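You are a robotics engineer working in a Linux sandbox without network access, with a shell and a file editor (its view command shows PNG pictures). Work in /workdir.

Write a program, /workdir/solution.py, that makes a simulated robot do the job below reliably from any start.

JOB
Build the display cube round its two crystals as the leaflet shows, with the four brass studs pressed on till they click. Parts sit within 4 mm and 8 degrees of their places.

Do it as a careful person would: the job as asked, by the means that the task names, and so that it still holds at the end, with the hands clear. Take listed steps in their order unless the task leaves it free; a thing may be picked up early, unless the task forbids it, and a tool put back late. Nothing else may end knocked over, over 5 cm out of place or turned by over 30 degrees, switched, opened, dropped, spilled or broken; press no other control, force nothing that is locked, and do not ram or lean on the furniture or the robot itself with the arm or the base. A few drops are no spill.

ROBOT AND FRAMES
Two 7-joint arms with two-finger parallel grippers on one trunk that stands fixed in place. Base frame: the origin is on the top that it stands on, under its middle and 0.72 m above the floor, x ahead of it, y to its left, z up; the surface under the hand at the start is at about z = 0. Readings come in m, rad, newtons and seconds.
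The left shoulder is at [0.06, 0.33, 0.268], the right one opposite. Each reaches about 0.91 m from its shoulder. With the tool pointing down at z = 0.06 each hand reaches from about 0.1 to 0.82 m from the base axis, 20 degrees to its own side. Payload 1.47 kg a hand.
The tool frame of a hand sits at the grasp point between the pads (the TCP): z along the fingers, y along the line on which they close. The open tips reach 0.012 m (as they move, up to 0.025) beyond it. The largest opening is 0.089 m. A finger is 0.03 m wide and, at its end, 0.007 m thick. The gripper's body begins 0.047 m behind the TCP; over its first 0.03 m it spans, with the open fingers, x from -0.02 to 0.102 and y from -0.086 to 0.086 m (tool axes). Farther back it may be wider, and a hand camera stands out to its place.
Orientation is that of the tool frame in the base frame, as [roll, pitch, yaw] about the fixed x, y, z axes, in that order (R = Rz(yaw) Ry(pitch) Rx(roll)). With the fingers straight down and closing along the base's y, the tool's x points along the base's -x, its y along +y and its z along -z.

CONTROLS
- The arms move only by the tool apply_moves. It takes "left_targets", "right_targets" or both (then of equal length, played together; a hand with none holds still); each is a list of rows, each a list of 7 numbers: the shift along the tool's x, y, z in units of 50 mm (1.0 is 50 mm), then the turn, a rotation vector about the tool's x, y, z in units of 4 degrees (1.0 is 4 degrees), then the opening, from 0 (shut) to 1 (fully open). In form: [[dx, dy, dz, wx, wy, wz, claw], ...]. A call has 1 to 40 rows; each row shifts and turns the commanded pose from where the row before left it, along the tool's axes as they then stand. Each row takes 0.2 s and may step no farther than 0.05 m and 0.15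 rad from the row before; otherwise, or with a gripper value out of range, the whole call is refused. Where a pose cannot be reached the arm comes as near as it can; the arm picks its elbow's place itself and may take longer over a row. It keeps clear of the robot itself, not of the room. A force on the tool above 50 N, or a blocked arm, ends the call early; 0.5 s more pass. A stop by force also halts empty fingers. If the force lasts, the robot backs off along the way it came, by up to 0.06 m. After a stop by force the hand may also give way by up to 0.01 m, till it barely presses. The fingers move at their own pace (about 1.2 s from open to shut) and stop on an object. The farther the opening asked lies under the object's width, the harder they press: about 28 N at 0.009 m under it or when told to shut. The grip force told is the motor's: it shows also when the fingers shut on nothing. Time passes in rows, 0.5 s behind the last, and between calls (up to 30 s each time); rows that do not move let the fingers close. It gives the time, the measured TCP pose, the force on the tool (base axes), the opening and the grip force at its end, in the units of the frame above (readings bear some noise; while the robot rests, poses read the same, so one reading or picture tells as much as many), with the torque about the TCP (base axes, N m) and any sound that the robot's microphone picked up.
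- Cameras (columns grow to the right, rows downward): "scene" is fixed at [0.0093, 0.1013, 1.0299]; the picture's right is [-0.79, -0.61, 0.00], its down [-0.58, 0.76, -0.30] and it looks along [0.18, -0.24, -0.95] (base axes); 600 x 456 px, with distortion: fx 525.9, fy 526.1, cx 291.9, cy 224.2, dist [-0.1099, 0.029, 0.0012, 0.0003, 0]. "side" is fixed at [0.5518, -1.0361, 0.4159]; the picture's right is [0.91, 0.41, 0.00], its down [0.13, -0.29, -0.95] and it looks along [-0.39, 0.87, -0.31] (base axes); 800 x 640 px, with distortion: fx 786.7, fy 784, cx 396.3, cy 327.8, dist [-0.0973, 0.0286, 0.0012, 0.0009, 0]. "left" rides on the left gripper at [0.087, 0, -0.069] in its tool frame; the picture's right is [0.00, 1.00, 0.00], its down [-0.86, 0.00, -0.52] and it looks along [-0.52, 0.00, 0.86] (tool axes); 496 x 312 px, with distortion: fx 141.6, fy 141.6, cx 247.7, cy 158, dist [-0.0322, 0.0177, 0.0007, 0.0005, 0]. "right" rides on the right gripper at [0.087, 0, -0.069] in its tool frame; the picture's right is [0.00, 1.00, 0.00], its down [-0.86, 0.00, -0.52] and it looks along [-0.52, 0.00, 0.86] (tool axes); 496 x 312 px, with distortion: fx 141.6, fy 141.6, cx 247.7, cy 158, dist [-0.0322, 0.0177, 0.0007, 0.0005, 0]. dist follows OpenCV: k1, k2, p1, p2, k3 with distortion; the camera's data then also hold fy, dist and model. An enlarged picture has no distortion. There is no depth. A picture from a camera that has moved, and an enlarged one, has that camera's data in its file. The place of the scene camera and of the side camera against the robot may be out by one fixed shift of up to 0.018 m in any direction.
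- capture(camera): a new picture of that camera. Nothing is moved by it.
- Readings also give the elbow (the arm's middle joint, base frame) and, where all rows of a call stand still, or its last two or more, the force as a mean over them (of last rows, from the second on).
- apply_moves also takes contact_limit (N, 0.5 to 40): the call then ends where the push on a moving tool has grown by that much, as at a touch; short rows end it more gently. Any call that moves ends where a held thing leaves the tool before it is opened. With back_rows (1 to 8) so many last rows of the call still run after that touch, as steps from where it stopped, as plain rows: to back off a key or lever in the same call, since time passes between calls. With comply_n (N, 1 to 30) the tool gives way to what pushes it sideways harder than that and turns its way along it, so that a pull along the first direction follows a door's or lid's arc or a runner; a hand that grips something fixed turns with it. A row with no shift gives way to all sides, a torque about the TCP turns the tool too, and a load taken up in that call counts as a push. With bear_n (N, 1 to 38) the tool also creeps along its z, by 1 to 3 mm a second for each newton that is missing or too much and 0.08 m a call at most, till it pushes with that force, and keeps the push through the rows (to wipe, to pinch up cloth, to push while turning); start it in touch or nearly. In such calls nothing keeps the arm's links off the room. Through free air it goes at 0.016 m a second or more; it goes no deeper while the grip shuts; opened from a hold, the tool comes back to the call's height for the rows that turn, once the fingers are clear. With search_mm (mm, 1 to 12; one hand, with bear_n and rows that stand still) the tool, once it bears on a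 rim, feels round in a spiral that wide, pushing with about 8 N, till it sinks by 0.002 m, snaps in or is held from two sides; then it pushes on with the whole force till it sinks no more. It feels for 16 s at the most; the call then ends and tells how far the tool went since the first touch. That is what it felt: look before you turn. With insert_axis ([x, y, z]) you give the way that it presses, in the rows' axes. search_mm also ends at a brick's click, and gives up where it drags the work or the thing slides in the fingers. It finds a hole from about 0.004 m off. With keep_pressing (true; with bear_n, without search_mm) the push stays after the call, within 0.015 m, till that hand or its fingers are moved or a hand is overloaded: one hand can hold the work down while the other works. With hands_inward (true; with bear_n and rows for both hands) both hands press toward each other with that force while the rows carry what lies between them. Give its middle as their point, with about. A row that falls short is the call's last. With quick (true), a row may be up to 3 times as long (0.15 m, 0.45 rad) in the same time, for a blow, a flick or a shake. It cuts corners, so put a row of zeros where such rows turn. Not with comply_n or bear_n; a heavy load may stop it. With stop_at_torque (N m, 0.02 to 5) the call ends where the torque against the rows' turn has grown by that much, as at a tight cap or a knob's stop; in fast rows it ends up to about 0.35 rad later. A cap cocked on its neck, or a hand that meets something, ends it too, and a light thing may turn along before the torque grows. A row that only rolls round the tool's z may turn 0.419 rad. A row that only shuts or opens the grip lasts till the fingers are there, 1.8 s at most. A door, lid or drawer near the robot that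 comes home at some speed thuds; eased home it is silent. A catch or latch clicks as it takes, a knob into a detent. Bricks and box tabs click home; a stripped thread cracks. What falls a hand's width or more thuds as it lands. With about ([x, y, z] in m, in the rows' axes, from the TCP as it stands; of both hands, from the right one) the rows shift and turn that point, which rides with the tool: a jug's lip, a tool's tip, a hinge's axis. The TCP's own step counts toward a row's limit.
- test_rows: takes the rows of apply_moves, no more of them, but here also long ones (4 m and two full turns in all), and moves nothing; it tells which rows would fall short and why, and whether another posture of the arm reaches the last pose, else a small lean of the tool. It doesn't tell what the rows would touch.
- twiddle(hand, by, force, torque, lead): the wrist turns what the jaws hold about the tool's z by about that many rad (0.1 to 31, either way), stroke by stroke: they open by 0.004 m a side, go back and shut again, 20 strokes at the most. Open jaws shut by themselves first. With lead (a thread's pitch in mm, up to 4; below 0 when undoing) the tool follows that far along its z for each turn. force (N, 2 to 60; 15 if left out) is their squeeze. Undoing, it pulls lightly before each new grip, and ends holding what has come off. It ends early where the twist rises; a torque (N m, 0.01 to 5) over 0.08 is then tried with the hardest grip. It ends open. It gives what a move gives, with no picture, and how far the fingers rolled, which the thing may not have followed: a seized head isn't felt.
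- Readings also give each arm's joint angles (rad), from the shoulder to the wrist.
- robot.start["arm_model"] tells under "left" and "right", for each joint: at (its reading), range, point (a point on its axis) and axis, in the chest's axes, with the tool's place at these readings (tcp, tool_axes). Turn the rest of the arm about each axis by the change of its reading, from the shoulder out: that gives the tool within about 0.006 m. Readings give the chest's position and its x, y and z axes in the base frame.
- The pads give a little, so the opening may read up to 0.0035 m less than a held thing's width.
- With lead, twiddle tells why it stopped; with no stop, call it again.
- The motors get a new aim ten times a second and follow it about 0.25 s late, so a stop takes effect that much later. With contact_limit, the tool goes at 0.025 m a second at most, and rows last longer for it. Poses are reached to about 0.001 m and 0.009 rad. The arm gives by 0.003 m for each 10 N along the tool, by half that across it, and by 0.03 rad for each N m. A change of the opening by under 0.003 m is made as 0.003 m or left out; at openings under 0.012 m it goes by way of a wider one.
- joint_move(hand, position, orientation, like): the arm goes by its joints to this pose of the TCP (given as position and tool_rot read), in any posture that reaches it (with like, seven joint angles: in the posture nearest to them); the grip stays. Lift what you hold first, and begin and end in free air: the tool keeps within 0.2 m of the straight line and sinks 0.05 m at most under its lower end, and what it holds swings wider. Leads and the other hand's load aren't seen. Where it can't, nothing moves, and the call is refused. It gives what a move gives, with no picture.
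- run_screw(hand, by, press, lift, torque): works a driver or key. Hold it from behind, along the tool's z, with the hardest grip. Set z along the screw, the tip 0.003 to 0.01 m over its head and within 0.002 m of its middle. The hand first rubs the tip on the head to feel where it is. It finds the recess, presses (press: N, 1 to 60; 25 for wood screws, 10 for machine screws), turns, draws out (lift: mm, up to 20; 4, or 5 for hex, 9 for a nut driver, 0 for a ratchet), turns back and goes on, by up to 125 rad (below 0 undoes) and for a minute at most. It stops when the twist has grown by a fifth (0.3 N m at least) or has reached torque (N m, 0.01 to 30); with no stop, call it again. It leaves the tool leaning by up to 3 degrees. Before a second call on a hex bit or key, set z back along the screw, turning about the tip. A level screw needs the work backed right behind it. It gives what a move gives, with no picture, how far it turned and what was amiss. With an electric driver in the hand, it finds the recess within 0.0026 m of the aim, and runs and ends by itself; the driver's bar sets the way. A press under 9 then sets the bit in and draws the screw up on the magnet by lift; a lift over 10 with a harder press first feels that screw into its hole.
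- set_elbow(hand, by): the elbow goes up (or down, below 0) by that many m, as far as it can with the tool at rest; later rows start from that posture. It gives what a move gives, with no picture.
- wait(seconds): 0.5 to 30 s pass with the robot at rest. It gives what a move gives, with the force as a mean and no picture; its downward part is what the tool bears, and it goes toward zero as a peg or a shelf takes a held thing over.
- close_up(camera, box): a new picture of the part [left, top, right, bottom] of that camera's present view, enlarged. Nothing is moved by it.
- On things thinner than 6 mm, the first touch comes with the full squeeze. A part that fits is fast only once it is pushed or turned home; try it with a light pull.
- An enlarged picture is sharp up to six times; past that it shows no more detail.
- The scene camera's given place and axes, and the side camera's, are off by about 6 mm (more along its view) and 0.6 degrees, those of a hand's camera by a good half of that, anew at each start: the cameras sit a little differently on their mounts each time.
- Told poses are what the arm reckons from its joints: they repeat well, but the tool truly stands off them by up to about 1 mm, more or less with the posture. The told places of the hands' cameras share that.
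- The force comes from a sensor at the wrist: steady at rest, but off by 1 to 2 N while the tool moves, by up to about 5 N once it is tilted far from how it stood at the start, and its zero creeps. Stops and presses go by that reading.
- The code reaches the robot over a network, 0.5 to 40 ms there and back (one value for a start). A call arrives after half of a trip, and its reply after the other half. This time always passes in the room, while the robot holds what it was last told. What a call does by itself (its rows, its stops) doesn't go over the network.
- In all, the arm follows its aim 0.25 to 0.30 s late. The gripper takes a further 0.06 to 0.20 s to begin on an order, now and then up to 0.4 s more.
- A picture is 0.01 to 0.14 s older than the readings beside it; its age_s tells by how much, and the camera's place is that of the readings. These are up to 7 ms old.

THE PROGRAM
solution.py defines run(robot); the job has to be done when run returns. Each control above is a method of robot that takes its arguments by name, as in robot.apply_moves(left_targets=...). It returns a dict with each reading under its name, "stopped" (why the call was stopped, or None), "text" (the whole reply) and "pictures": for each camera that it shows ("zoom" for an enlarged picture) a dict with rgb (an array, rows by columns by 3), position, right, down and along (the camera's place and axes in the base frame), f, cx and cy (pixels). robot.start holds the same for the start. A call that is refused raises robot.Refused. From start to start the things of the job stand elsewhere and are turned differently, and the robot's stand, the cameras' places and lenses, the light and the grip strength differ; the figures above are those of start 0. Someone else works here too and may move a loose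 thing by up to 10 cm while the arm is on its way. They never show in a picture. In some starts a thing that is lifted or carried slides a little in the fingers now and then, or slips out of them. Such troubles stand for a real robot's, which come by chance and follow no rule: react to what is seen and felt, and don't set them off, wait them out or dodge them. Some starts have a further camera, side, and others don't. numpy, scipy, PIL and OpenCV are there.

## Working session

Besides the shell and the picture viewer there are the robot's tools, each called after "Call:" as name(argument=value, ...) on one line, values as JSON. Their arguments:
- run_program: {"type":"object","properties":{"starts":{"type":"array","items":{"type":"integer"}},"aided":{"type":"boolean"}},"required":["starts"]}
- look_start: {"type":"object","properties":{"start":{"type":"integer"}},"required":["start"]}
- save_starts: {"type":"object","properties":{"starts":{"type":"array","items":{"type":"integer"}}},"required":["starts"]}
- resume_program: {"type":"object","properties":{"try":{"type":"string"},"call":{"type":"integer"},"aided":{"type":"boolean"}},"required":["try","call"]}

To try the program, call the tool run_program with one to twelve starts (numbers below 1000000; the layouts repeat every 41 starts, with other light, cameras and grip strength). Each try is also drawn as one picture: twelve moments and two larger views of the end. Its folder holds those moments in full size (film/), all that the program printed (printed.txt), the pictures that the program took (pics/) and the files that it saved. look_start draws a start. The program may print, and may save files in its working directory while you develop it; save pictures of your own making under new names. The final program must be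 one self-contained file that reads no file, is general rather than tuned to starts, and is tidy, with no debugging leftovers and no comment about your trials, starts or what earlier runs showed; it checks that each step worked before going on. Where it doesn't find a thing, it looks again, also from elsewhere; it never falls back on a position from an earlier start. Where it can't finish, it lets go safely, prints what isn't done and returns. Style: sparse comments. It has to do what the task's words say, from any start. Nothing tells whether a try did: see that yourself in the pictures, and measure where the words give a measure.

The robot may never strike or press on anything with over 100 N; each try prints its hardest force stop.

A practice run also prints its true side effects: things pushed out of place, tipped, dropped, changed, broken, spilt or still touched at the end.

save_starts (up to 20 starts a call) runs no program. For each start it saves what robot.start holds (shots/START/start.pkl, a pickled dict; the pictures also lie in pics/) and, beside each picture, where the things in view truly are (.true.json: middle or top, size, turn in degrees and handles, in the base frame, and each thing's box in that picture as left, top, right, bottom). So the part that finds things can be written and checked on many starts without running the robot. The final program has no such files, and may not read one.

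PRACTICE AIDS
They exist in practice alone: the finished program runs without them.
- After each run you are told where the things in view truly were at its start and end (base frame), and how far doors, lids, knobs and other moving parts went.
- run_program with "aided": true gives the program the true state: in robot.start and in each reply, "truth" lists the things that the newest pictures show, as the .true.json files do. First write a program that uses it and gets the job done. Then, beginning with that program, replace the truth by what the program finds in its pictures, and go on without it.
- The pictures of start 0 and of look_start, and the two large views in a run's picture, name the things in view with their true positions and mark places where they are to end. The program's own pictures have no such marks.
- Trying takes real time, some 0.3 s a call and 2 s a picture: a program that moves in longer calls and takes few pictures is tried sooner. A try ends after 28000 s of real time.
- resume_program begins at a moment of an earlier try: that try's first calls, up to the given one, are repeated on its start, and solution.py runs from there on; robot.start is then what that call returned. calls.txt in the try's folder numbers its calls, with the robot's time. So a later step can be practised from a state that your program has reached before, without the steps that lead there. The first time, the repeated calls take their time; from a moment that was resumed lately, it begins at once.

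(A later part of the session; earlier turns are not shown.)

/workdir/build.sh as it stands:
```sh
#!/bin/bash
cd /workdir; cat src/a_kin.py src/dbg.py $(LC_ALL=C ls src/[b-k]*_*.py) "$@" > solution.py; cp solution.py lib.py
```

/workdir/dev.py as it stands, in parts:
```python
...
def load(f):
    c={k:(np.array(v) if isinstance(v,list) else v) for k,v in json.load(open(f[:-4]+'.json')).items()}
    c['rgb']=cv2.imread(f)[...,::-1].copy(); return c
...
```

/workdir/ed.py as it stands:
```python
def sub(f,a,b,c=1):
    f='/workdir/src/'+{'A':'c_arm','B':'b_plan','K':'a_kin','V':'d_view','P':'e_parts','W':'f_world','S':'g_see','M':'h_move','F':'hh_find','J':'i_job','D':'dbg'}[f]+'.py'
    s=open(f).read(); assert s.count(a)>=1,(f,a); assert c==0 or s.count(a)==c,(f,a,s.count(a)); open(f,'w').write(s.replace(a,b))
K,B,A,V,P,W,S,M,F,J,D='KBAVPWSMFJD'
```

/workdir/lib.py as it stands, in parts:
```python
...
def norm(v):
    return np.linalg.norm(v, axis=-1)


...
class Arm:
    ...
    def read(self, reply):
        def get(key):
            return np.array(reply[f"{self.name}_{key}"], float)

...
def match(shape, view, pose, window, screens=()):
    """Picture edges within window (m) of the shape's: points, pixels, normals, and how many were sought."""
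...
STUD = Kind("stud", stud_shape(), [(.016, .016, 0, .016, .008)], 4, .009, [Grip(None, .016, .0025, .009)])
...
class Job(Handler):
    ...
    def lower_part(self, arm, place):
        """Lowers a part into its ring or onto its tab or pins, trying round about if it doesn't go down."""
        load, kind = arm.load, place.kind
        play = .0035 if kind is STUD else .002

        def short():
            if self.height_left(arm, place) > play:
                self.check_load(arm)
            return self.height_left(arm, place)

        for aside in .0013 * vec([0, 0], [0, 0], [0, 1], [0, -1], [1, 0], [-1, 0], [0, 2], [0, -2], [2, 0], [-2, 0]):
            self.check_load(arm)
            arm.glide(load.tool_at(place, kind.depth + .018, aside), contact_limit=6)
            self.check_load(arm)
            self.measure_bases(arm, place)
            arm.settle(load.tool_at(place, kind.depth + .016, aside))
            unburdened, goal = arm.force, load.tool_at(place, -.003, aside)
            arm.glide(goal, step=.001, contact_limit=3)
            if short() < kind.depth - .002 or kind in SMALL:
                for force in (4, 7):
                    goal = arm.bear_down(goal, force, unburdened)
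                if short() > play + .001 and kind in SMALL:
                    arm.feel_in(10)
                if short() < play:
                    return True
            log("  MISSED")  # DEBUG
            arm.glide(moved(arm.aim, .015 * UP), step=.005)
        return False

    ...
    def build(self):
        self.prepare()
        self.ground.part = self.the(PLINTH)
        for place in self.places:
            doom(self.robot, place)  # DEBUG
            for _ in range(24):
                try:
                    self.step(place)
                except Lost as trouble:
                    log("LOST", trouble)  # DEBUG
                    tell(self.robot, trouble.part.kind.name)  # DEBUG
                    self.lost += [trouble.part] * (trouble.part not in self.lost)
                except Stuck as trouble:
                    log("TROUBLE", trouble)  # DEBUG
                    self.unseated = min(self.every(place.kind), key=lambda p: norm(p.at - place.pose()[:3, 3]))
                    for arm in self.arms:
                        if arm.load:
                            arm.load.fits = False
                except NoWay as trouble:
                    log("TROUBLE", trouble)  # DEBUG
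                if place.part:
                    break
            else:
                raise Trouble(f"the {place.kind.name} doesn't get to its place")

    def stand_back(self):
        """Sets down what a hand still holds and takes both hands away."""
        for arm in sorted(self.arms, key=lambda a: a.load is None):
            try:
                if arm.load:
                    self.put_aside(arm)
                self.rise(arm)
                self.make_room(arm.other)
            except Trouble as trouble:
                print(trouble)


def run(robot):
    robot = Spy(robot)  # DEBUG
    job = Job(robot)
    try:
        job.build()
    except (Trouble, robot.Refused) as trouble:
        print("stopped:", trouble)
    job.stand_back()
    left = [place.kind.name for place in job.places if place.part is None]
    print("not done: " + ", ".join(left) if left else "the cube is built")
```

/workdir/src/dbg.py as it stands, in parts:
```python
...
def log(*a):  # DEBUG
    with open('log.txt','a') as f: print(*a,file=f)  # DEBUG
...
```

```bash
cd /workdir && ls runs/031_start105 | grep -v -E "^s[0-9]{3}" ; head -c 1500 runs/031_start105/printed.txt; echo; tail -5 runs/031_start105/calls.txt | cut -c1-200; cat src/c_arm.py
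```

```text
calls.txt
film
film.png
log.txt
pics
printed.txt
solution.py
the cube is built

605 850.5 s apply_moves
606 850.5 s close_up
607 853.0 s joint_move
608 854.6 s joint_move
609 857.0 s joint_move


JOINT_STIFFNESS = 950.0
TOOL_GIVE = vec(.00015, .00015, .0003)


class Arm:
    def __init__(self, robot, name):
        self.robot, self.name = robot, name
        self.kin = Kinematics(name, robot.start)
        self.other = self.stand = self.guard = self.load = None
        self.mount, self.bias = np.zeros(6), np.zeros(3)
        self.shunned, self.barred, self.heard = [], [], ""  # postures and grips that have failed
        self.read(robot.start)
        self.aim = self.T
        self.claw = self.gap / MAX_GAP
        self.lens = robot.start["pictures"][name]
        self.eye = inv(self.T) @ View(self.lens).T

    def read(self, reply):
        def get(key):
            return np.array(reply[f"{self.name}_{key}"], float)

        self.T = frame(get("position") - self.bias, Rotation.from_euler("xyz", get("tool_rot")).as_matrix())
        self.q, self.force, self.gap = get("joint angles"), get("force"), float(get("finger_gap"))
        self.torque, self.reply = get("ft_torque"), reply
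        return self.listen(reply)

    def listen(self, reply):
        self.heard += "".join(line for line in reply["text"].lower().splitlines() if line.startswith("heard"))
        [log("   ", line) for line in reply["text"].splitlines() if line.startswith("heard")]  # DEBUG
        return reply

    def allows(self, poses):
        """Which of these poses of the tool are unlike the ones that have failed."""
        allowed = np.ones(len(poses), bool)
        for T in self.barred:
            allowed &= (norm((poses - T)[:, :3, 3]) > .012) | (norm(rotvec(poses[:, :3, :3] @ T[:3, :3].T)) > .22)
        return allowed

    def twist_about(self, point):
        return self.torque + np.cross(self.T[:3, 3] - point, self.force)

    def stands(self, posture):
        return norm(np.diff(self.kin.balls([self.q, posture])[0][:, LINK > 2], axis=0)).max() < .05

    def body(self, q=None):
        """The arm and its gripper as balls: x, y, z, radius."""
        centres, T = self.kin.balls(self.q if q is None else q)
        grip = hand_balls(self.gap)
        return np.vstack([np.c_[centres[0], LINK_BALLS[:, 4]],
                          np.c_[put(T[0], grip[:, :3]), grip[:, 3]][grip[:, 3] > .008]])

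    def rows(self, rows, **options):
        return self.read(self.robot.apply_moves(**{self.name + "_targets": rows}, **options))

    def steer(self, goal, step, rest=0, **options):
        start = self.aim
        n = int(max(norm(goal[:3, 3] - start[:3, 3]) / step, norm(turn_between(start, goal)) / .1)) + 1
        n = min(n, 40 - rest)
        poses = [between(start, goal, k / n) for k in range(n + 1)] + [goal] * rest
        rows = [[*((inv(a) @ b)[:3, 3] / .05), *(turn_between(a, b) / np.radians(4)), self.claw]
                for a, b in zip(poses, poses[1:])]
        self.aim = self.unloaded(self.T, self.force) if self.rows(rows, **options)["stopped"] else goal

    def glide(self, goal, step=.02, **options):
        """A straight move; tells whether it ran to its end."""
        self.steer(goal, step, **options)
        return self.arrived(goal)

    def settle(self, goal):
        """A short move in free air that makes good what it misses its goal by."""
        if self.glide(goal, step=.006) and norm((self.T - goal)[:2, 3]) < .0009:
            return
        self.aim = self.T
        self.glide(goal, step=.006)

    def arrived(self, goal):
        there = norm(self.T[:3, 3] - goal[:3, 3]) < .002 + .0004 * norm(self.force)
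        there = there and norm(turn_between(self.T, goal)) < .03 and not self.reply["stopped"]
        self.aim = goal if there else self.T
        return there

    def swing(self, path, space):
        """Follows joint-space waypoints in pieces short enough to be nearly straight; tells whether it arrived."""
        for a, b in zip(path, path[1:]):
            for n in range(1, 12):
                q = np.linspace(a, b, 2 * n + 1)
                p = self.kin.fk(q)[:, :3, 3]
                bulge = norm(p[1::2] - (p[:-1:2] + p[2::2]) / 2).max()
                if bulge < .025 and (np.abs(b - a) < n * vec(1, 1, 1, 1, 1, 1, 2.2)).all():
                    break
            if not all(self.take_posture(posture, space) for posture in q[2::2]):
                return False
        return True

    def take_posture(self, posture, space, halvings=2):
        goal = self.kin.fk(posture)
        try:
            self.read(self.robot.joint_move(
                hand=self.name, position=goal[:3, 3].tolist(), like=posture.tolist(),
                orientation=Rotation.from_matrix(goal[:3, :3]).as_euler("xyz").tolist()))
        except self.robot.Refused as refusal:
            log("REFUSED", refusal, self.q, posture)  # DEBUG
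            if space.slide(self.q, goal) is None:
                halves = ((self.q + posture) / 2, posture)
                return halvings > 0 and all(self.take_posture(q, space, halvings - 1) for q in halves)
            self.glide(moved(goal, -self.bias))
        log("SWING OFF", self.reply["stopped"], posture, self.q) if not (self.arrived(moved(goal, -self.bias)) and self.stands(posture)) else 0  # DEBUG
        return self.arrived(moved(goal, -self.bias)) and self.stands(posture)

    def grip(self, gap):
        self.claw = float(np.clip(gap / MAX_GAP, 0, 1))
        if self.rows([[0] * 6 + [self.claw]] * 2)["stopped"]:
            self.aim = self.T

    def unloaded(self, T, force):
        """The aim at which the springy arm stands at T while it bears this force."""
        poses = self.kin.fk(self.q + np.vstack([np.zeros(7), 1e-4 * np.eye(7)]))
        J = np.hstack([poses[1:, :3, 3] - poses[0, :3, 3], rotvec(poses[1:, :3, :3] @ poses[0, :3, :3].T)]) / 1e-4
        give = J.T @ J[:, :3] @ force / JOINT_STIFFNESS
        give[:3] += T[:3, :3] @ (TOOL_GIVE * (force @ T[:3, :3]))
        return frame(T[:3, 3] - give[:3], rot(-give[3:]) @ T[:3, :3])

    def press(self, pose, force):
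        """Bears straight down with about this force, over pose and at the height that the hand has reached."""
        self.steer(self.unloaded(moved(pose, (self.T[2, 3] - pose[2, 3]) * UP), force * UP), .002, 2)

    def bear_down(self, pose, force, unburdened):
        """Presses till the hand sinks no farther, and gives way a little to what pushes it sideways."""
        aside = np.zeros(3)
        for _ in range(24):
            height = self.T[2, 3]
            self.press(moved(pose, aside), force)
            push = (self.force - unburdened) * [1, 1, 0]
            log("    bear", np.round((self.T[:3, 3] - pose[:3, 3]) * 1e3, 1), np.round(self.force - unburdened, 1))  # DEBUG
            if norm(push) > 1 and norm(aside) < .002:
                aside += min(.0003 * norm(push), .0007) * unit(push)
            elif height - self.T[2, 3] < .0005:
                break
        return moved(pose, aside)

    def feel_in(self, force):
        self.rows([[0] * 6 + [self.claw]] * 8, bear_n=force, insert_axis=(-self.T[2, :3]).tolist(), search_mm=3)
        self.aim = self.unloaded(self.T, self.force)

    def holding(self):
        return -.004 < self.gap - self.load.way.grip.width < .003 and self.gap > .0015

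    def view(self, box=None):
        if box is None:
            return View(self.listen(self.robot.capture(camera=self.name))["pictures"][self.name], self)
        return View(self.listen(self.robot.close_up(camera=self.name, box=box))["pictures"]["zoom"], self)

    def camera_at(self, T):
        """What the camera would see with the tool at T, without a picture."""
        view = View(self.lens, self)
        view.told, view.tool = T @ self.eye, T
        return view

    def zoom(self, points):
        """An enlarged picture that holds all the points."""
        return self.view(self.camera_at(self.T).box_round(points))
```

```bash
cd /workdir && for d in runs/0[23]*; do [ -f $d/log.txt ] && awk -v d=$d '/LOST/{if(p !~ /DROPPED|stood|shoved/) print d, p, "=>", $0} {p=$0}' $d/log.txt; done | cut -c1-190
```

```text
runs/023_start10 cal right [270.6 12.0 1.3 | -0.0 0.1 77.3] 0.45 => LOST the plinth is not where it was
runs/023_start10 cal right [272.4 19.1 -1.2 | 0.0 0.3 77.4] 0.37 => LOST the plinth is not where it was
runs/023_start10 cal right [272.0 19.4 -1.3 | -0.1 0.3 77.3] 0.43 => LOST the plinth is not where it was
runs/023_start10 cal right [272.6 19.3 -1.2 | -0.0 0.4 77.3] 0.38 => LOST the plinth is not where it was
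runs/023_start6   gap 0.032 [0.1 0.9 0.4] [0.6 -0.0 0.4 | -0.0 0.1 -0.2] stopped in row 4 (left hand): the force on the tool changed by as much as was asked; the commanded pose now lies on t
runs/023_start7 cal right [308.4 103.3 0.4 | -0.1 -0.0 -90.4] 0.52 => LOST the plinth is not where it was
runs/023_start7 cal right [308.5 103.8 0.1 | -0.1 0.0 -90.4] 0.52 => LOST the plinth is not where it was
runs/023_start9 cal left [234.1 10.7 1.7 | -0.1 -0.1 -95.1] 0.51 => LOST the plinth is not where it was
runs/023_start9 cal left [236.9 18.3 -2.2 | 0.1 -0.0 -95.5] 0.46 => LOST the plinth is not where it was
runs/023_start9 cal left [237.3 16.9 -3.0 | -0.0 0.1 -95.1] 0.6 => LOST the plinth is not where it was
runs/023_start9 cal left [235.7 10.4 -1.9 | 0.0 -0.3 -95.3] 0.46 => LOST the plinth is not where it was
runs/025_start7   measure clip [-83.1 -57.4 118.0 | -0.2 -0.2 -179.5] 0.0 OLD[  3.8 -18.1   9. ] t0 => LOST the clip is not where it was
runs/025_start7   gap 0.0293 [-0.6  0.2  1.2] [20.4 0.7 -15.8 | -0.1 -0.6 0.2] stopped in row 3 (left hand): the force on the tool changed by as much as was asked; the commanded pose now lie
runs/025_start7   gap 0.0293 [-0.9  0.2  0.5] [21.2 -0.3 -17.0 | 0.4 -0.2 0.1] stopped in row 3 (left hand): the force on the tool changed by as much as was asked; the commanded pose now lie
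runs/025_start7   gap 0.0293 [-0.2  0.  -0.2] [21.6 -0.5 -16.5 | 0.0 -0.2 -0.0] stopped in row 3 (left hand): the force on the tool changed by as much as was asked; the commanded pose now li
runs/025_start7   gap 0.0287 [-0.1  0.2  0. ] [22.3 0.0 -17.3 | 0.0 -0.1 0.2] stopped in row 3 (left hand): the force on the tool changed by as much as was asked; the commanded pose now lies
runs/025_start7   gap 0.0296 [-0.6  0.5  0.3] [21.7 -0.1 -16.9 | -0.2 -0.3 0.2] stopped in row 2 (left hand): the force on the tool changed by as much as was asked; the commanded pose now li
runs/025_start7   gap 0.0293 [-0.1  0.4  0.3] [21.4 -0.5 -17.4 | -0.2 -0.3 0.2] stopped in row 2 (left hand): the force on the tool changed by as much as was asked; the commanded pose now li
runs/025_start7   gap 0.0293 [-0.8  0.5  0.6] [21.0 -0.5 -16.7 | -0.1 -0.3 0.1] stopped in row 2 (left hand): the force on the tool changed by as much as was asked; the commanded pose now li
runs/025_start7   gap 0.0293 [-0.1  0.4 -0.4] [21.9 0.1 -17.4 | -0.1 0.1 -0.2] stopped in row 3 (left hand): the force on the tool changed by as much as was asked; the commanded pose now lie
runs/025_start7   gap 0.0287 [-0.4  0.6  0.1] [21.2 -0.4 -17.0 | -0.1 -0.2 0.2] stopped in row 3 (left hand): the force on the tool changed by as much as was asked; the commanded pose now li
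runs/025_start7   gap 0.0293 [-1.   0.3  0.3] [20.9 0.1 -16.4 | 0.0 -0.3 -0.2] stopped in row 2 (left hand): the force on the tool changed by as much as was asked; the commanded pose now lie
runs/025_start7   gap 0.0296 [-0.2  0.2  0.3] [20.7 -0.4 -16.6 | 0.2 -0.3 0.1] stopped in row 3 (left hand): the force on the tool changed by as much as was asked; the commanded pose now lie
runs/026_start24   sight clip [288.0 -89.3 0.0 | -0.0 -0.0 23.1] off [-5.0 1.0 0.0 | 0.0 0.0 -45.0] 0.01 0.0 OLD[ 6.8  8.3 -0. ] t0 => LOST the clip is not where it was
runs/026_start24   gap 0.0 [0.2 0.2 0.2] [0.2 -0.0 -0.1 | 0.0 -0.1 -0.2] None => LOST the top pane is not where it was
runs/026_start24   sight stud [145.3 22.0 -0.0 | 0.0 0.0 -0.0] off [3.0 4.0 0.0 | 0.0 0.0 0.0] 0.0 0.0 OLD[1.7 1.  0. ] t0 => LOST the stud is not where it was
runs/026_start4   sight stud [223.0 -83.1 -0.0 | -0.0 0.0 0.0] off [0.0 5.0 0.0 | 0.0 0.0 0.0] 0.01 0.0 OLD[7.  0.1 0. ] t1 => LOST the stud is not where it was
runs/027_start24   gap 0.0252 [ 0.  -0.1 -0.1] [3.1 -0.1 -17.3 | -0.0 0.0 0.0] stopped in row 4 (left hand): the force on the tool changed by as much as was asked; the commanded pose now lie
runs/027_start24   measure stud [73.6 30.7 139.2 | 0.1 0.0 -30.0] 0.39 TRUE[ 0.9 -7.3  0.9] t146 => LOST the stud is not where it was
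runs/027_start24   sight stud [200.0 279.6 139.7 | -0.0 0.0 149.1] off [-1.3 -2.7 -0.0 | -0.0 0.0 -3.1] 0.46 0.43 TRUE[-0.5  2.7 -1.3] t146 => LOST the stud is not where it was
runs/028_start76   gap 0.0 [16.3 -8.7 -0.7] [-4.4 -1.5 -6.5 | 0.5 -0.7 -0.3] None => LOST the clip is not where it was
runs/028_start76   gap 0.0 [ 9.9  6.6 -1.2] [-2.4 1.9 -4.2 | -0.0 -0.2 -0.2] None => LOST the clip is not where it was
runs/028_start76   gap 0.0 [10.5  7.8 -0.9] [-3.2 0.8 -6.5 | -0.4 -0.9 0.3] None => LOST the clip is not where it was
runs/028_start76   gap 0.0 [ 9.3 -3.5  0. ] [-1.7 -0.7 -3.7 | 0.5 -0.2 -0.2] None => LOST the clip is not where it was
runs/028_start76   gap 0.0 [12.   7.4  2.9] [-7.0 2.5 -7.4 | -0.2 -0.7 -0.2] None => LOST the clip is not where it was
runs/028_start76   gap 0.0 [16.3  0.5  2.5] [11.7 0.5 -11.6 | -0.8 1.1 -0.4] None => LOST the clip is not where it was
runs/028_start76   gap 0.0 [9.2 5.1 1.4] [-4.2 0.6 -7.1 | 0.1 -0.5 -0.1] None => LOST the clip is not where it was
runs/029_start66   gap 0.0319 [ 0.1 -0.2  0.2] [0.3 -0.5 -50.4 | -0.0 -0.2 0.1] None => LOST the stud is not where it was
runs/029_start71   gap 0.0 [0.6 0.2 0.5] [-0.3 -0.3 -0.3 | 0.1 -0.1 -0.0] None => LOST the stud is not where it was
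runs/029_start73   measure plinth [-0.1 -0.3 -0.0 | 0.0 -0.0 0.3] 0.11 OLD[0.3 0.2 0. ] t0 => LOST the plinth is not where it was
runs/029_start76   sight tall crystal [412.4 15.3 -0.0 | 0.0 -0.0 0.0] off [0.7 2.2 -0.0 | 0.0 -0.0 0.0] 0.4 0.45 TRUE[-1.4  0.7  0. ] t0 => LOST the tall crystal is not where it was
runs/030_start14   sight side pane [248.3 385.5 10.0 | -0.0 0.1 -104.4] off [10.6 -0.0 0.0 | -0.0 0.1 -4.4] 0.33 0.19 TRUE[1.2 1.  0.5] t0 => LOST the side pane is not where it was
runs/030_start16   gap 0.0363 [-2.3  2.1  0. ] [0.9 1.5 -2.9 | 0.1 -0.2 -0.1] stopped in row 4 (right hand): the force on the tool changed by as much as was asked; the commanded pose now lie
runs/030_start17   gap 0.0 [-0.7  3.1  0.7] [0.3 0.1 -0.7 | -0.2 0.0 0.0] stopped in row 2 (right hand): the held thing left the tool; the commanded pose is now the measured one => LOST the 
runs/030_start35   gap 0.0427 [-0.7  0.3 -0.1] [-0.2 -0.0 -0.2 | 0.0 0.1 -0.1] None => LOST the squat crystal is not where it was
```

```bash
cd /workdir && cat src/a_kin.py src/b_plan.py
```

```text
"""Builds the display cube: crystals, mirror, side panes, clips, top pane, studs."""
from collections import namedtuple
from itertools import product
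from copy import copy

import cv2
import numpy as np
from scipy.optimize import least_squares
from scipy.spatial.transform import Rotation

# ---------------------------------------------------------------- geometry

HANDS = ("left", "right")
UP = np.array([0.0, 0.0, 1.0])


class Trouble(Exception):
    """A step that could not be done as planned."""


class NoWay(Trouble):
    """An arm can't get to where it was sent."""


class Stuck(Trouble):
    """A part can't be put in its place as it is held."""


class OutOfReach(Trouble):
    def __init__(self, part):
        super().__init__(f"no hand can take the {part.kind.name}")
        self.part = part


class Lost(Trouble):
    """A thing is not where it was last seen."""

    def __init__(self, part):
        super().__init__(f"the {part.kind.name} is not where it was")
        self.part = part


def vec(*v):
    return np.array(v, float)


def norm(v):
    return np.linalg.norm(v, axis=-1)


def rot(v):
    return Rotation.from_rotvec(v).as_matrix()


def rotvec(R):
    return Rotation.from_matrix(R).as_rotvec()


def rz(a):
    return rot([0, 0, a])


def wrap(a, period=2 * np.pi):
    return (a + period / 2) % period - period / 2


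def frame(p=(0, 0, 0), R=None):
    T = np.eye(4)
    T[:3, 3] = p
    if R is not None:
        T[:3, :3] = R
    return T


def flat(x, y, yaw=0.0, z=0.0):
    return frame((x, y, z), rz(yaw))


def inv(T):
    return frame(-T[:3, :3].T @ T[:3, 3], T[:3, :3].T)


def put(T, points):
    return np.asarray(points, float) @ T[:3, :3].T + T[:3, 3]


def moved(T, d):
    return frame(T[:3, 3] + d, T[:3, :3])


def round_about(points, margin):
    return np.vstack([points + d for d in margin * np.vstack([np.eye(3)[:2], -np.eye(3)[:2]])])


def nudge(x):
    return frame(x[:3], rot(x[3:6]))


def yaw_of(T):
    return np.arctan2(T[1, 0], T[0, 0])


def lean_of(T):
    return np.arccos(np.clip(T[2, 2], -1, 1))


def down(yaw, tilt=0.0):
    """Fingers down, camera looking toward yaw; a tilt above 0 raises the camera and turns it downward."""
    return rz(yaw) @ np.diag([-1.0, 1.0, -1.0]) @ rot([0, tilt, 0])


# ---------------------------------------------------------------- arm model

# The right arm with all joints at zero, from its shoulder; the left arm is its mirror image.
JOINT_AT = vec([0, 0, 0], [0, 0, 0], [0, 0, .293], [.0525, 0, .293], [-.025, 0, .6355], [-.025, 0, .6355],
               [-.101, 0, .7325])
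TOOL_ZERO = frame((-.101, 0, .8823), np.diag([-1.0, -1.0, 1.0]))
LINK_BALLS = vec(  # link, x, y, z, radius
    [1, 0, 0, -.08, .049], [1, 0, -.005, 0, .055],
    [2, 0, .07, 0, .053], [2, 0, .07, .057, .051], [2, 0, .07, .115, .053], [2, 0, .01, .11, .05],
    [2, 0, 0, .17, .047],
    [3, .008, .005, .235, .047], [3, .05, .022, .293, .053],
    [4, .05, -.06, .293, .053], [4, .012, -.06, .337, .049], [4, -.022, -.06, .378, .052],
    [4, -.025, 0, .38, .048], [4, -.025, 0, .43, .045],
    [5, -.025, 0, .477, .046], [5, -.025, -.04, .525, .042], [5, -.025, -.055, .578, .04],
    [5, -.025, -.052, .635, .046],
    [6, -.025, .012, .635, .05], [6, -.065, .01, .635, .048], [6, -.101, 0, .632, .05],
    [6, -.101, 0, .69, .046], [6, -.158, 0, .62, .024])
LINK = LINK_BALLS[:, 0].astype(int)


class Kinematics:
    def __init__(self, hand, start):
        model = start["arm_model"][hand]
        self.shoulder = np.round(vec(*model["point"][0]) + start["chest position"], 3)
        self.mirror = vec(1, -1 if hand == "left" else 1, 1)
        self.low, self.high = np.array(model["range"]).T
        self.low[1] = -1.06  # the upper arm doesn't lean far back

    def chain(self, q):
        """Turn and shift of every link for many postures, in the unmirrored shoulder frame."""
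        n = len(q)
        R, t = np.tile(np.eye(3), (n, 1, 1)), np.zeros((n, 3))
        Rs, ts = [R], [t]
        cos, sin = np.cos(q), np.sin(q)
        for j in range(7):
            a, b = (2, 0) if j % 2 else (0, 1)
            new = R.copy()
            c, s = cos[:, j, None], sin[:, j, None]
            new[:, :, a] = c * R[:, :, a] + s * R[:, :, b]
            new[:, :, b] = c * R[:, :, b] - s * R[:, :, a]
            t = t + (R - new) @ JOINT_AT[j]
            R = new
            Rs.append(R)
            ts.append(t)
        return np.stack(Rs, 1), np.stack(ts, 1)

    def tools(self, R, t):
        m = self.mirror
        T = np.tile(np.eye(4), (len(R), 1, 1))
        T[:, :3, :3] = (R[:, 7] @ TOOL_ZERO[:3, :3]) * np.outer(m, m)
        T[:, :3, 3] = (R[:, 7] @ TOOL_ZERO[:3, 3] + t[:, 7]) * m + self.shoulder
        return T

    def fk(self, q):
        T = self.tools(*self.chain(np.atleast_2d(q)))
        return T if np.ndim(q) > 1 else T[0]

    def balls(self, q):
        R, t = self.chain(np.atleast_2d(q))
        c = np.einsum("nkij,kj->nki", R[:, LINK], LINK_BALLS[:, 1:4]) + t[:, LINK]
        return c * self.mirror + self.shoulder, self.tools(R, t)

    def ik(self, goals, seeds, steps=40, slack=0.06):
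        """Damped least squares from each seed to its goal; gives the postures and which arrived."""
        m = self.mirror
        q = np.array(seeds, float).reshape(-1, 7)
        goals = np.broadcast_to(goals, (len(q), 4, 4))
        gR = goals[:, :3, :3] * np.outer(m, m) @ TOOL_ZERO[:3, :3]
        gp = (goals[:, :3, 3] - self.shoulder) * m
        done = np.zeros(len(q), bool)
        for _ in range(steps):
            k = np.flatnonzero(~done)
            R, t = self.chain(q[k])
            p = R[:, 7] @ TOOL_ZERO[:3, 3] + t[:, 7]
            e = np.hstack([gp[k] - p, .3 * rotvec(gR[k] @ R[:, 7].transpose(0, 2, 1))])
            size = norm(e)
            done[k] = size < 5e-5
            if done.all():
                break
            axes = np.stack([R[:, j, :, 1 if j % 2 else 2] for j in range(7)], 1)
            at = np.einsum("nkij,kj->nki", R[:, :7], JOINT_AT) + t[:, :7]
            J = np.concatenate([np.cross(axes, p[:, None] - at), .3 * axes], 2)
            pull = np.einsum("nji,ni->nj", J, e)
            J[((q[k] <= self.low + slack) & (pull < 0)) | ((q[k] >= self.high - slack) & (pull > 0))] = 0
            H = J.transpose(0, 2, 1) @ J + (1e-5 + .1 * size ** 2)[:, None, None] * np.eye(6)
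            dq = (J @ np.linalg.solve(H, e[..., None]))[..., 0]
            dq *= np.minimum(1, .6 / (np.abs(dq).max(1) + 1e-9))[:, None]
            q[k] = np.clip(q[k] + dq, self.low + slack, self.high - slack)
        return q, done


def tip_of(gap):
    """How far the finger tips reach past the TCP."""
    return np.sqrt(.055 ** 2 - (gap / 2 - .009) ** 2) - .030


def fingertip(R):
    """The lowest place on the shut fingers' ends, in the frame of a tool that is turned by R."""
    return vec(-.0135 * np.sign(R[2, 0]) * (abs(R[2, 0]) > .1), 0, tip_of(0))


def hand_balls(gap):
    tip, half = tip_of(gap), gap / 2
    wide = gap / MAX_GAP
    elbow = vec(.046 + .031 * wide, -.047 - .025 * wide ** 2)
    balls = [[.086, 0, -.079, .021], [.058, 0, -.102, .012], [-.04, 0, -.103, .026], [0, 0, -.15, .043]]
    for s in (-1, 1):
        balls += [[x, s * (half + .0035), tip - .0038, .0038] for x in (-.012, -.004, .004, .012)]
        balls += [[x, s * (half + .0085), tip - z, .0085] for x in (-.007, .007) for z in (.016, .03, .044)]
        balls += [[0, s * elbow[0], elbow[1], .013],
                  [0, s * (elbow[0] + half + .012) / 2, (elbow[1] + tip - .047) / 2, .013],
                  [0, s * .017, -.112, .04], [.008, s * .025, -.07, .028], [-.008, s * .025, -.07, .028]]
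    return vec(*balls)


def block(T, centre, size, round_=0.0):
    """An obstacle: a box with its upright edges rounded."""
    return inv(T @ frame(centre)), vec(*size) / 2, round_


def drum(T, z0, z1, radius):
    return block(T, (0, 0, (z0 + z1) / 2), (2 * radius, 2 * radius, z1 - z0), radius)


def distance(obstacle, points):
    back, half, r = obstacle
    d = np.abs(put(back, points)) - half
    x, y = d[..., 0] + r, d[..., 1] + r
    side = np.hypot(np.maximum(x, 0), np.maximum(y, 0)) + np.minimum(np.maximum(x, y), 0) - r
    z = d[..., 2]
    return np.hypot(np.maximum(side, 0), np.maximum(z, 0)) + np.minimum(np.maximum(side, z), 0)


def stand_blocks(shoulders):
    blocks = [drum(frame(), 0, .047, .049), drum(frame(), 0, .09, .04),
              block(frame(), (-.008, 0, .1), (.17, .054, .026), .005),
              drum(frame((.006, 0, .1), rot([0, -.22, 0])), 0, .8, .023),
              block(frame(), (-.13, 0, .8), (.16, .2, .16))]
    for x, y, _ in shoulders:
        blocks += [drum(flat(x, y), 0, .17, .048), drum(flat(x, y), 0, .013, .064),
                   block(flat(x, y), (-.06, 0, .03), (.07, .055, .04))]
    return blocks


def guard_balls(shoulders):
    """The zones round the arms' feet that the robot itself won't let a hand into."""
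    return np.vstack([vec([.017, 0, .06, .07], [.009, 0, .13, .061], [.005, 0, .16, .061], [.003, 0, .19, .064])
                      + [x, y, 0, 0] for x, y, _ in shoulders])


# ---------------------------------------------------------------- motion

MAX_GAP = .0888
JOINT_MARGIN = .16


class Space:
    """What one arm has to keep clear of, at one moment."""

    def __init__(self, arm, things, gap=None, load=None, margin=.004, other=None, alone=False):
        self.kin, self.things, self.margin = arm.kin, things, margin
        self.stand, self.guard, self.shunned = arm.stand, arm.guard, arm.shunned
        self.hand = hand_balls(arm.gap if gap is None else gap)
        self.fingers = len(self.hand)
        if load is not None:
            self.hand = np.vstack([self.hand, load])
        self.other = vec([0, 0, 9, 0]) if alone else arm.other.body(other)

    def hand_points(self, T):
        return np.einsum("nij,kj->nki", T[:, :3, :3], self.hand[:, :3]) + T[:, None, :3, 3]

    @staticmethod
    def apart(points, radii, blocks):
        room = np.full(len(points), 1.0)
        low, high = points.min((0, 1)), points.max((0, 1))
        for b in blocks:
            if distance(b, (low + high) / 2) < norm(high - low) / 2 + .12:
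                room = np.minimum(room, (distance(b, points) - radii).min(1))
        return room

    def hand_room(self, T):
        """Clearance of the gripper and its load beyond the margin; below 0 is too close."""
        points, r = self.hand_points(T), self.hand[:, 3]
        spare = np.where(r > .01, .004, 0) + self.margin
        floor = (points[..., 2] - r - np.where(r > .01, .008, 0))[:, :self.fingers].min(1)
        if self.margin > .005:
            floor = np.minimum(floor, (points[..., 2] - r).min(1) - self.margin)
        guarded = norm(points[:, :self.fingers, None] - self.guard[:, :3]) - self.guard[:, 3] - r[:self.fingers, None]
        return np.minimum.reduce([self.apart(points, r + spare, self.things),
                                  self.apart(points, r + spare + .001, self.stand),
                                  guarded.min((1, 2)) - min(self.margin, .006) + .0015,
                                  np.where(floor > 0, 1, floor)])

    def room(self, q):
        q = np.atleast_2d(q)
        links, T = self.kin.balls(q)
        r = LINK_BALLS[:, 4]
        big = self.hand[:, 3] > .008
        moving = np.concatenate([links, self.hand_points(T)[:, big]], 1)
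        size = np.r_[r, self.hand[big, 3]]
        index = np.r_[LINK, np.full(big.sum(), 7)]
        arm = LINK >= 2
        rooms = [self.hand_room(T), links[:, arm, 2].min(1) - .08,
                 self.apart(links[:, arm], r[arm] + .012, self.things),
                 self.apart(links[:, arm], r[arm] + .008, self.stand),
                 (norm(moving[:, :, None] - self.other[:, :3]) - size[:, None] - self.other[:, 3]).min((1, 2)) - .028]
        for near, far in ((LINK <= 2, index >= 5), (LINK == 1, index == 4), ((LINK == 3) | (LINK == 4), index == 7)):
            gaps = norm(links[:, near, None] - moving[:, None, far]) - r[near, None] - size[far]
            rooms.append(gaps.min((1, 2)) - .021)
        return np.minimum.reduce(rooms)

    def postures(self, goals, now):
        """For each goal, clear postures that reach it: (goal's index, posture, cost), cheapest first."""
        if not len(goals):
            return []
        kin = self.kin
        seeds, owner = [], []
        for i, T in enumerate(goals):
            x, y, _ = (put(T, [0, 0, -.24]) - kin.shoulder) * kin.mirror
            heading, reach = np.arctan2(y, x), np.hypot(x, y)
            lean, bend = np.interp(reach, [.1, .4, .7], [-.6, .1, 1.1]), np.interp(reach, [.1, .4, .7], [2.8, 2.1, .7])
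            trials = [[heading - s, lean, s, bend, 0, 1.2, 0] for s in (0, .7, -.7)]
            trials += [[heading - s * .6, .9, s * 1.7, bend, -s * .9, 1.5, 0] for s in (1, -1)]
            seeds += trials + [now]
            owner += [i] * (len(trials) + 1)
        seeds, owner = np.array(seeds), np.array(owner)
        goals = np.array(goals)[owner]
        seeds[:, 0] = np.clip(wrap(seeds[:, 0]), -2.8, 2.8)
        rel = kin.fk(seeds)[:, :3, :3].transpose(0, 2, 1) @ goals[:, :3, :3]
        roll = np.arctan2(rel[:, 1, 0] - rel[:, 0, 1], rel[:, 0, 0] + rel[:, 1, 1])
        seeds[:, 6] = np.clip(wrap(seeds[:, 6] + roll * kin.mirror[1]), -2.8, 2.8)
        q, ok = kin.ik(goals, seeds, slack=JOINT_MARGIN)
        ok &= (q[:, 3] > .5) & (q[:, 3] < 2.8) & (np.abs(q[:, 4]) < 2.2) & (np.abs(q[:, 2]) < 2.4) & (np.abs(q[:, 5]) > .15)
        for posture in self.shunned:
            ok &= np.abs(q - posture).max(1) > .3
        q, owner = q[ok], owner[ok]
        if not len(q):
            return []
        room = self.room(q)
        edge = np.minimum(q - kin.low, kin.high - q).min(1)
        cost = (.06 * np.abs(q - now) @ vec(1, 1, 1, 1, .6, .6, .4) + .15 * np.abs(q[:, 2]) + .1 * np.abs(q[:, 4])
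                + 25 * np.maximum(.025 - room, 0) + 2 * np.maximum(.4 - edge, 0) + np.maximum(.9 - q[:, 3], 0))
        return [(owner[k], q[k], cost[k]) for k in np.argsort(cost) if room[k] > 0]

    def slide(self, q, goal):
        """The posture after a straight move to goal, or None if that isn't clear."""
        start = self.kin.fk(q)
        steps = int(max(norm(goal[:3, 3] - start[:3, 3]) / .015, norm(turn_between(start, goal)) / .1)) + 1
        path = []
        for k in range(1, steps + 1):
            new, ok = self.kin.ik(between(start, goal, k / steps), q, steps=12, slack=0)
            if not ok[0] or np.abs(new[0] - q).max() > .3:
                return None
            q = new[0]
            path.append(q)
        path = np.array(path)
        edge = np.minimum(path - self.kin.low, self.kin.high - path).min()
        return q if edge > JOINT_MARGIN - .05 and q[3] > .4 and self.room(path).min() > 0 else None

    def route(self, start, goal, rng):
        """Clear joint-space waypoints from start to goal, or None."""
        ends = np.minimum(self.room([start, goal]), 0) - .0005
        lowest = min(self.kin.fk([start, goal])[:, 2, 3].min() - .015, .2)

        def clear(a, b):
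            n = int(np.abs(b - a) @ vec(.7, .7, .4, .5, .25, .3, .1) / .02) + 2
            q = np.linspace(a, b, n)
            need = np.minimum(np.where(norm(q - start) < .5, ends[0], 0), np.where(norm(q - goal) < .5, ends[1], 0))
            T = self.kin.fk(q)
            if T[:, 2, 2].max() > .3 or T[:, 2, 3].min() < lowest:
                return False
            return all((self.room(q[k::4]) >= need[k::4]).all() for k in range(min(4, n)))

        def shorten(path):
            out = [path[0]]
            while len(path) > 1:
                k = next(k for k in range(len(path) - 1, 0, -1) if k == 1 or clear(path[0], path[k]))
                out.append(path[k])
                path = path[k:]
            return out

        def raised(q, dz):
            up, ok = self.kin.ik(moved(self.kin.fk(q), dz * UP), q, slack=JOINT_MARGIN)
            return up[0] if ok[0] else q

        if clear(start, goal):
            return [start, goal]
        for height in (.12, .18, .24, .32):
            path = [start, *(raised(q, max(height - self.kin.fk(q)[2, 3], 0)) for q in (start, goal)), goal]
            if all(clear(a, b) for a, b in zip(path, path[1:])):
                return shorten(path)
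        trees = [([start], [-1]), ([goal], [-1])]
        low = np.maximum(np.minimum(start, goal) - .9, self.kin.low + JOINT_MARGIN)
        high = np.minimum(np.maximum(start, goal) + .9, self.kin.high - JOINT_MARGIN)

        def grow(tree, target, reach):
            k = int(np.argmin(norm(np.array(tree[0]) - target)))
            d = target - tree[0][k]
            new = tree[0][k] + d * min(1, reach / (norm(d) + 1e-9))
            if self.room(new)[0] <= 0 or not clear(tree[0][k], new):
                return False
            tree[0].append(new)
            tree[1].append(k)
            return True

        def trace(tree):
            k, path = len(tree[0]) - 1, []
            while k >= 0:
                path.append(tree[0][k])
                k = tree[1][k]
            return path

        for n in range(700):
            a, b = trees[n % 2], trees[1 - n % 2]
            if grow(a, rng.uniform(low, high), rng.choice([.3, .6, 1.2])) and grow(b, a[0][-1], 99):
                return shorten(trace(trees[0])[::-1] + trace(trees[1])[1:])
        return None


def turn_between(A, B):
    return rotvec(A[:3, :3].T @ B[:3, :3])


def between(A, B, t):
    return frame(A[:3, 3] + t * (B[:3, 3] - A[:3, 3]), A[:3, :3] @ rot(t * turn_between(A, B)))
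```

```bash
cd /workdir && cat dev.py | head -40; cat > moved.py <<'E'
import glob,re,json,numpy as np
TN={'plinth':'cube plinth','mirror':'mirror pane','clip':'chrome clip','stud':'brass stud','rack':'pane holder'}
for d in sorted(glob.glob('runs/0[23]*_start*')):
    s=int(d.split('start')[1])%41
    try: L=open(d+'/log.txt').read().splitlines()
    except: continue
    T=[]
    for f in glob.glob(f'shots/{s}/pics/*.true.json'):
        j=json.load(open(f)); j=j if isinstance(j,list) else j.get('things',j)
        T+=list(j)
    rel=False; out=[]; prev=None;skip=0
    for l in L:
        m=re.match(r'\s+sight ([a-z ]+?) \[([-\d.]+) ([-\d.]+) ',l)
        if re.match(r'\s+(set down|DROPPED|stood|shoved)',l): skip=l
        if m:
            n=TN.get(m[1],m[1]); p=np.array([float(m[2]),float(m[3])])/1e3
            c=[np.linalg.norm(np.array(t['centre'][:2])-p) for t in T if t['name']==n]
            if c and min(c)>.008 and not skip: out.append((n,round(min(c)*1e3),p))
            skip=0
    if out: print(d,out)
E
python moved.py
```

```text
import pickle, numpy as np, json, cv2, glob
def start(s): return pickle.load(open(f'/workdir/shots/{s}/start.pkl','rb'))
def truth(s):
    th={}
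    for f in glob.glob(f'/workdir/shots/{s}/pics/*.true.json'):
        for t in json.load(open(f))['things']:
            th[(t['name'],tuple(t['centre']))]=t
    return list(th.values())
def proj(c,P):
    d=np.asarray(P,float)-c['position']; z=d@c['along']; x=d@c['right']/z; y=d@c['down']/z
    if 'dist' in c:
        k=c['dist']; r2=x*x+y*y; g=1+k[0]*r2+k[1]*r2*r2
        x,y=x*g+2*k[2]*x*y+k[3]*(r2+2*x*x), y*g+k[2]*(r2+2*y*y)+2*k[3]*x*y
    return np.stack([np.where(z>0,c['f']*x+c['cx'],-99), c.get('fy',c['f'])*y+c['cy']],-1)
def load(f):
    c={k:(np.array(v) if isinstance(v,list) else v) for k,v in json.load(open(f[:-4]+'.json')).items()}
    c['rgb']=cv2.imread(f)[...,::-1].copy(); return c
class FA:
    def __init__(s): s.mount=np.zeros(6); s.T=None; s.gap=None
def lv(f,arm=None,gap=None):
    import lib
    v=lib.View(load(f),arm)
    if gap is not None:
        v.gap=gap; v.tool=v.told@lib.inv(lib.frame((.087,0,-.069),lib.vec([0,1,0],[-.8563,0,-.5165],[-.5165,0,.8563]).T))
    return v
def draw(shape,v,pose,scale=1,screens=()):
    import lib
    im=cv2.resize(v.rgb[...,::-1],None,fx=scale,fy=scale,interpolation=cv2.INTER_CUBIC).copy()
    k,uv,n=shape.shown(v,pose,screens)
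    for p in uv: cv2.circle(im,tuple(int(x) for x in ((p+.5)*scale-.5)*16),12,(0,0,255),-1,cv2.LINE_AA,4)
    return im
def sv(run,n,arms={}):
    import lib
    d=pickle.load(open(glob.glob(f'/workdir/runs/{run:03d}*/s{n:03d}.pkl' if isinstance(run,int) else f'/workdir/runs/{run}/s{n:03d}.pkl')[0],'rb'))
    v=lib.View.__new__(lib.View); v.__dict__.update(d); v.cache={}; v.arm=None; v.open=d.get('open',np.ones(v.rgb.shape[:2],bool))
    if d['hand']:
        v.arm=arms.get(d['hand']) or FA()
        if d['hand'] not in arms: v.arm.mount=d['mount']
    return v
runs/023_start6 [('brass stud', 123, array([ 0.2958, -0.2731]))]
runs/024_start9 [('brass stud', 98, array([0.3487, 0.1226])), ('brass stud', 98, array([0.3475, 0.1225])), ('chrome clip', 88, array([0.3882, 0.019 ])), ('squat crystal', 250, array([ 0.4105, -0.293 ])), ('tall crystal', 22, array([ 0.3126, -0.2013])), ('brass stud', 41, array([0.3427, 0.0645])), ('chrome clip', 57, array([ 0.3557, -0.0056]))]
runs/025_start7 [('chrome clip', 262, array([0.1319, 0.1762])), ('chrome clip', 262, array([0.132, 0.176])), ('chrome clip', 262, array([0.1321, 0.1759])), ('chrome clip', 262, array([0.1324, 0.1763])), ('chrome clip', 262, array([0.1323, 0.1754])), ('chrome clip', 262, array([0.1319, 0.1761])), ('chrome clip', 262, array([0.132, 0.176])), ('chrome clip', 262, array([0.132, 0.176])), ('chrome clip', 263, array([0.1318, 0.1763])), ('chrome clip', 262, array([0.1318, 0.1762])), ('chrome clip', 262, array([0.1316, 0.176 ]))]
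runs/025_start9 [('chrome clip', 48, array([ 0.409 , -0.2602]))]
runs/026_start24 [('chrome clip', 339, array([0.4009, 0.3257])), ('top pane', 89, array([0.3653, 0.0893]))]
runs/026_start4 [('brass stud', 94, array([0.2828, 0.0338]))]
runs/027_start1 [('brass stud', 83, array([ 0.1988, -0.1426]))]
runs/027_start17 [('brass stud', 101, array([ 0.3835, -0.246 ]))]
runs/027_start24 [('brass stud', 18, array([0.4647, 0.2738])), ('brass stud', 118, array([ 0.3239, -0.0119])), ('brass stud', 147, array([0.3505, 0.0043])), ('brass stud', 247, array([0.2   , 0.2796])), ('brass stud', 248, array([0.1992, 0.2771]))]
runs/028_start59 [('brass stud', 101, array([0.3314, 0.1173]))]
runs/029_start71 [('brass stud', 58, array([0.3731, 0.0025]))]
runs/029_start73 [('chrome clip', 225, array([ 0.3153, -0.1597]))]
runs/030_start14 [('side pane', 13, array([0.2342, 0.3046])), ('side pane', 11, array([0.2483, 0.3855])), ('side pane', 13, array([0.2484, 0.3834]))]
runs/030_start35 [('squat crystal', 461, array([ 0.2857, -0.4989]))]
runs/031_start105 [('brass stud', 78, array([ 0.245 , -0.0987]))]
runs/031_start109 [('chrome clip', 157, array([ 0.3292, -0.5627])), ('chrome clip', 155, array([ 0.3268, -0.5652]))]
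runs/031_start115 [('brass stud', 92, array([ 0.3392, -0.0971]))]
runs/031_start119 [('chrome clip', 96, array([0.1922, 0.1154]))]
runs/031_start120 [('brass stud', 139, array([ 0.3849, -0.117 ]))]
```

```bash
cd /workdir && cat > /tmp/e1.py <<'E'
from ed import *
sub(J,'''        play = .0035 if kind is STUD else .002
''','''        play, rest = .0035 if kind is STUD else .002, np.inf
''')
sub(J,'''                if short() < play:
                    return True
''','''                before, rest = rest, short()
                if rest < play + .002 * (abs(rest - before) < .0007):  # the same depth twice may be its seat, too
                    return True
''')
sub(J,'''                except NoWay as trouble:
''','''                except (NoWay, self.robot.Refused) as trouble:
''')
sub(J,'''            except Trouble as trouble:
                print(trouble)
''','''            except (Trouble, self.robot.Refused) as trouble:
                print(trouble)
''')
sub(J,'''    except (Trouble, robot.Refused) as trouble:
        print("stopped:", trouble)
''','''    except Exception as trouble:
        print("stopped:", trouble)
        log(__import__("traceback").format_exc())  # DEBUG
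''')
E
PYTHONPATH=. python /tmp/e1.py && ./build.sh && python -c "import solution"
```

```text
(no output)
```

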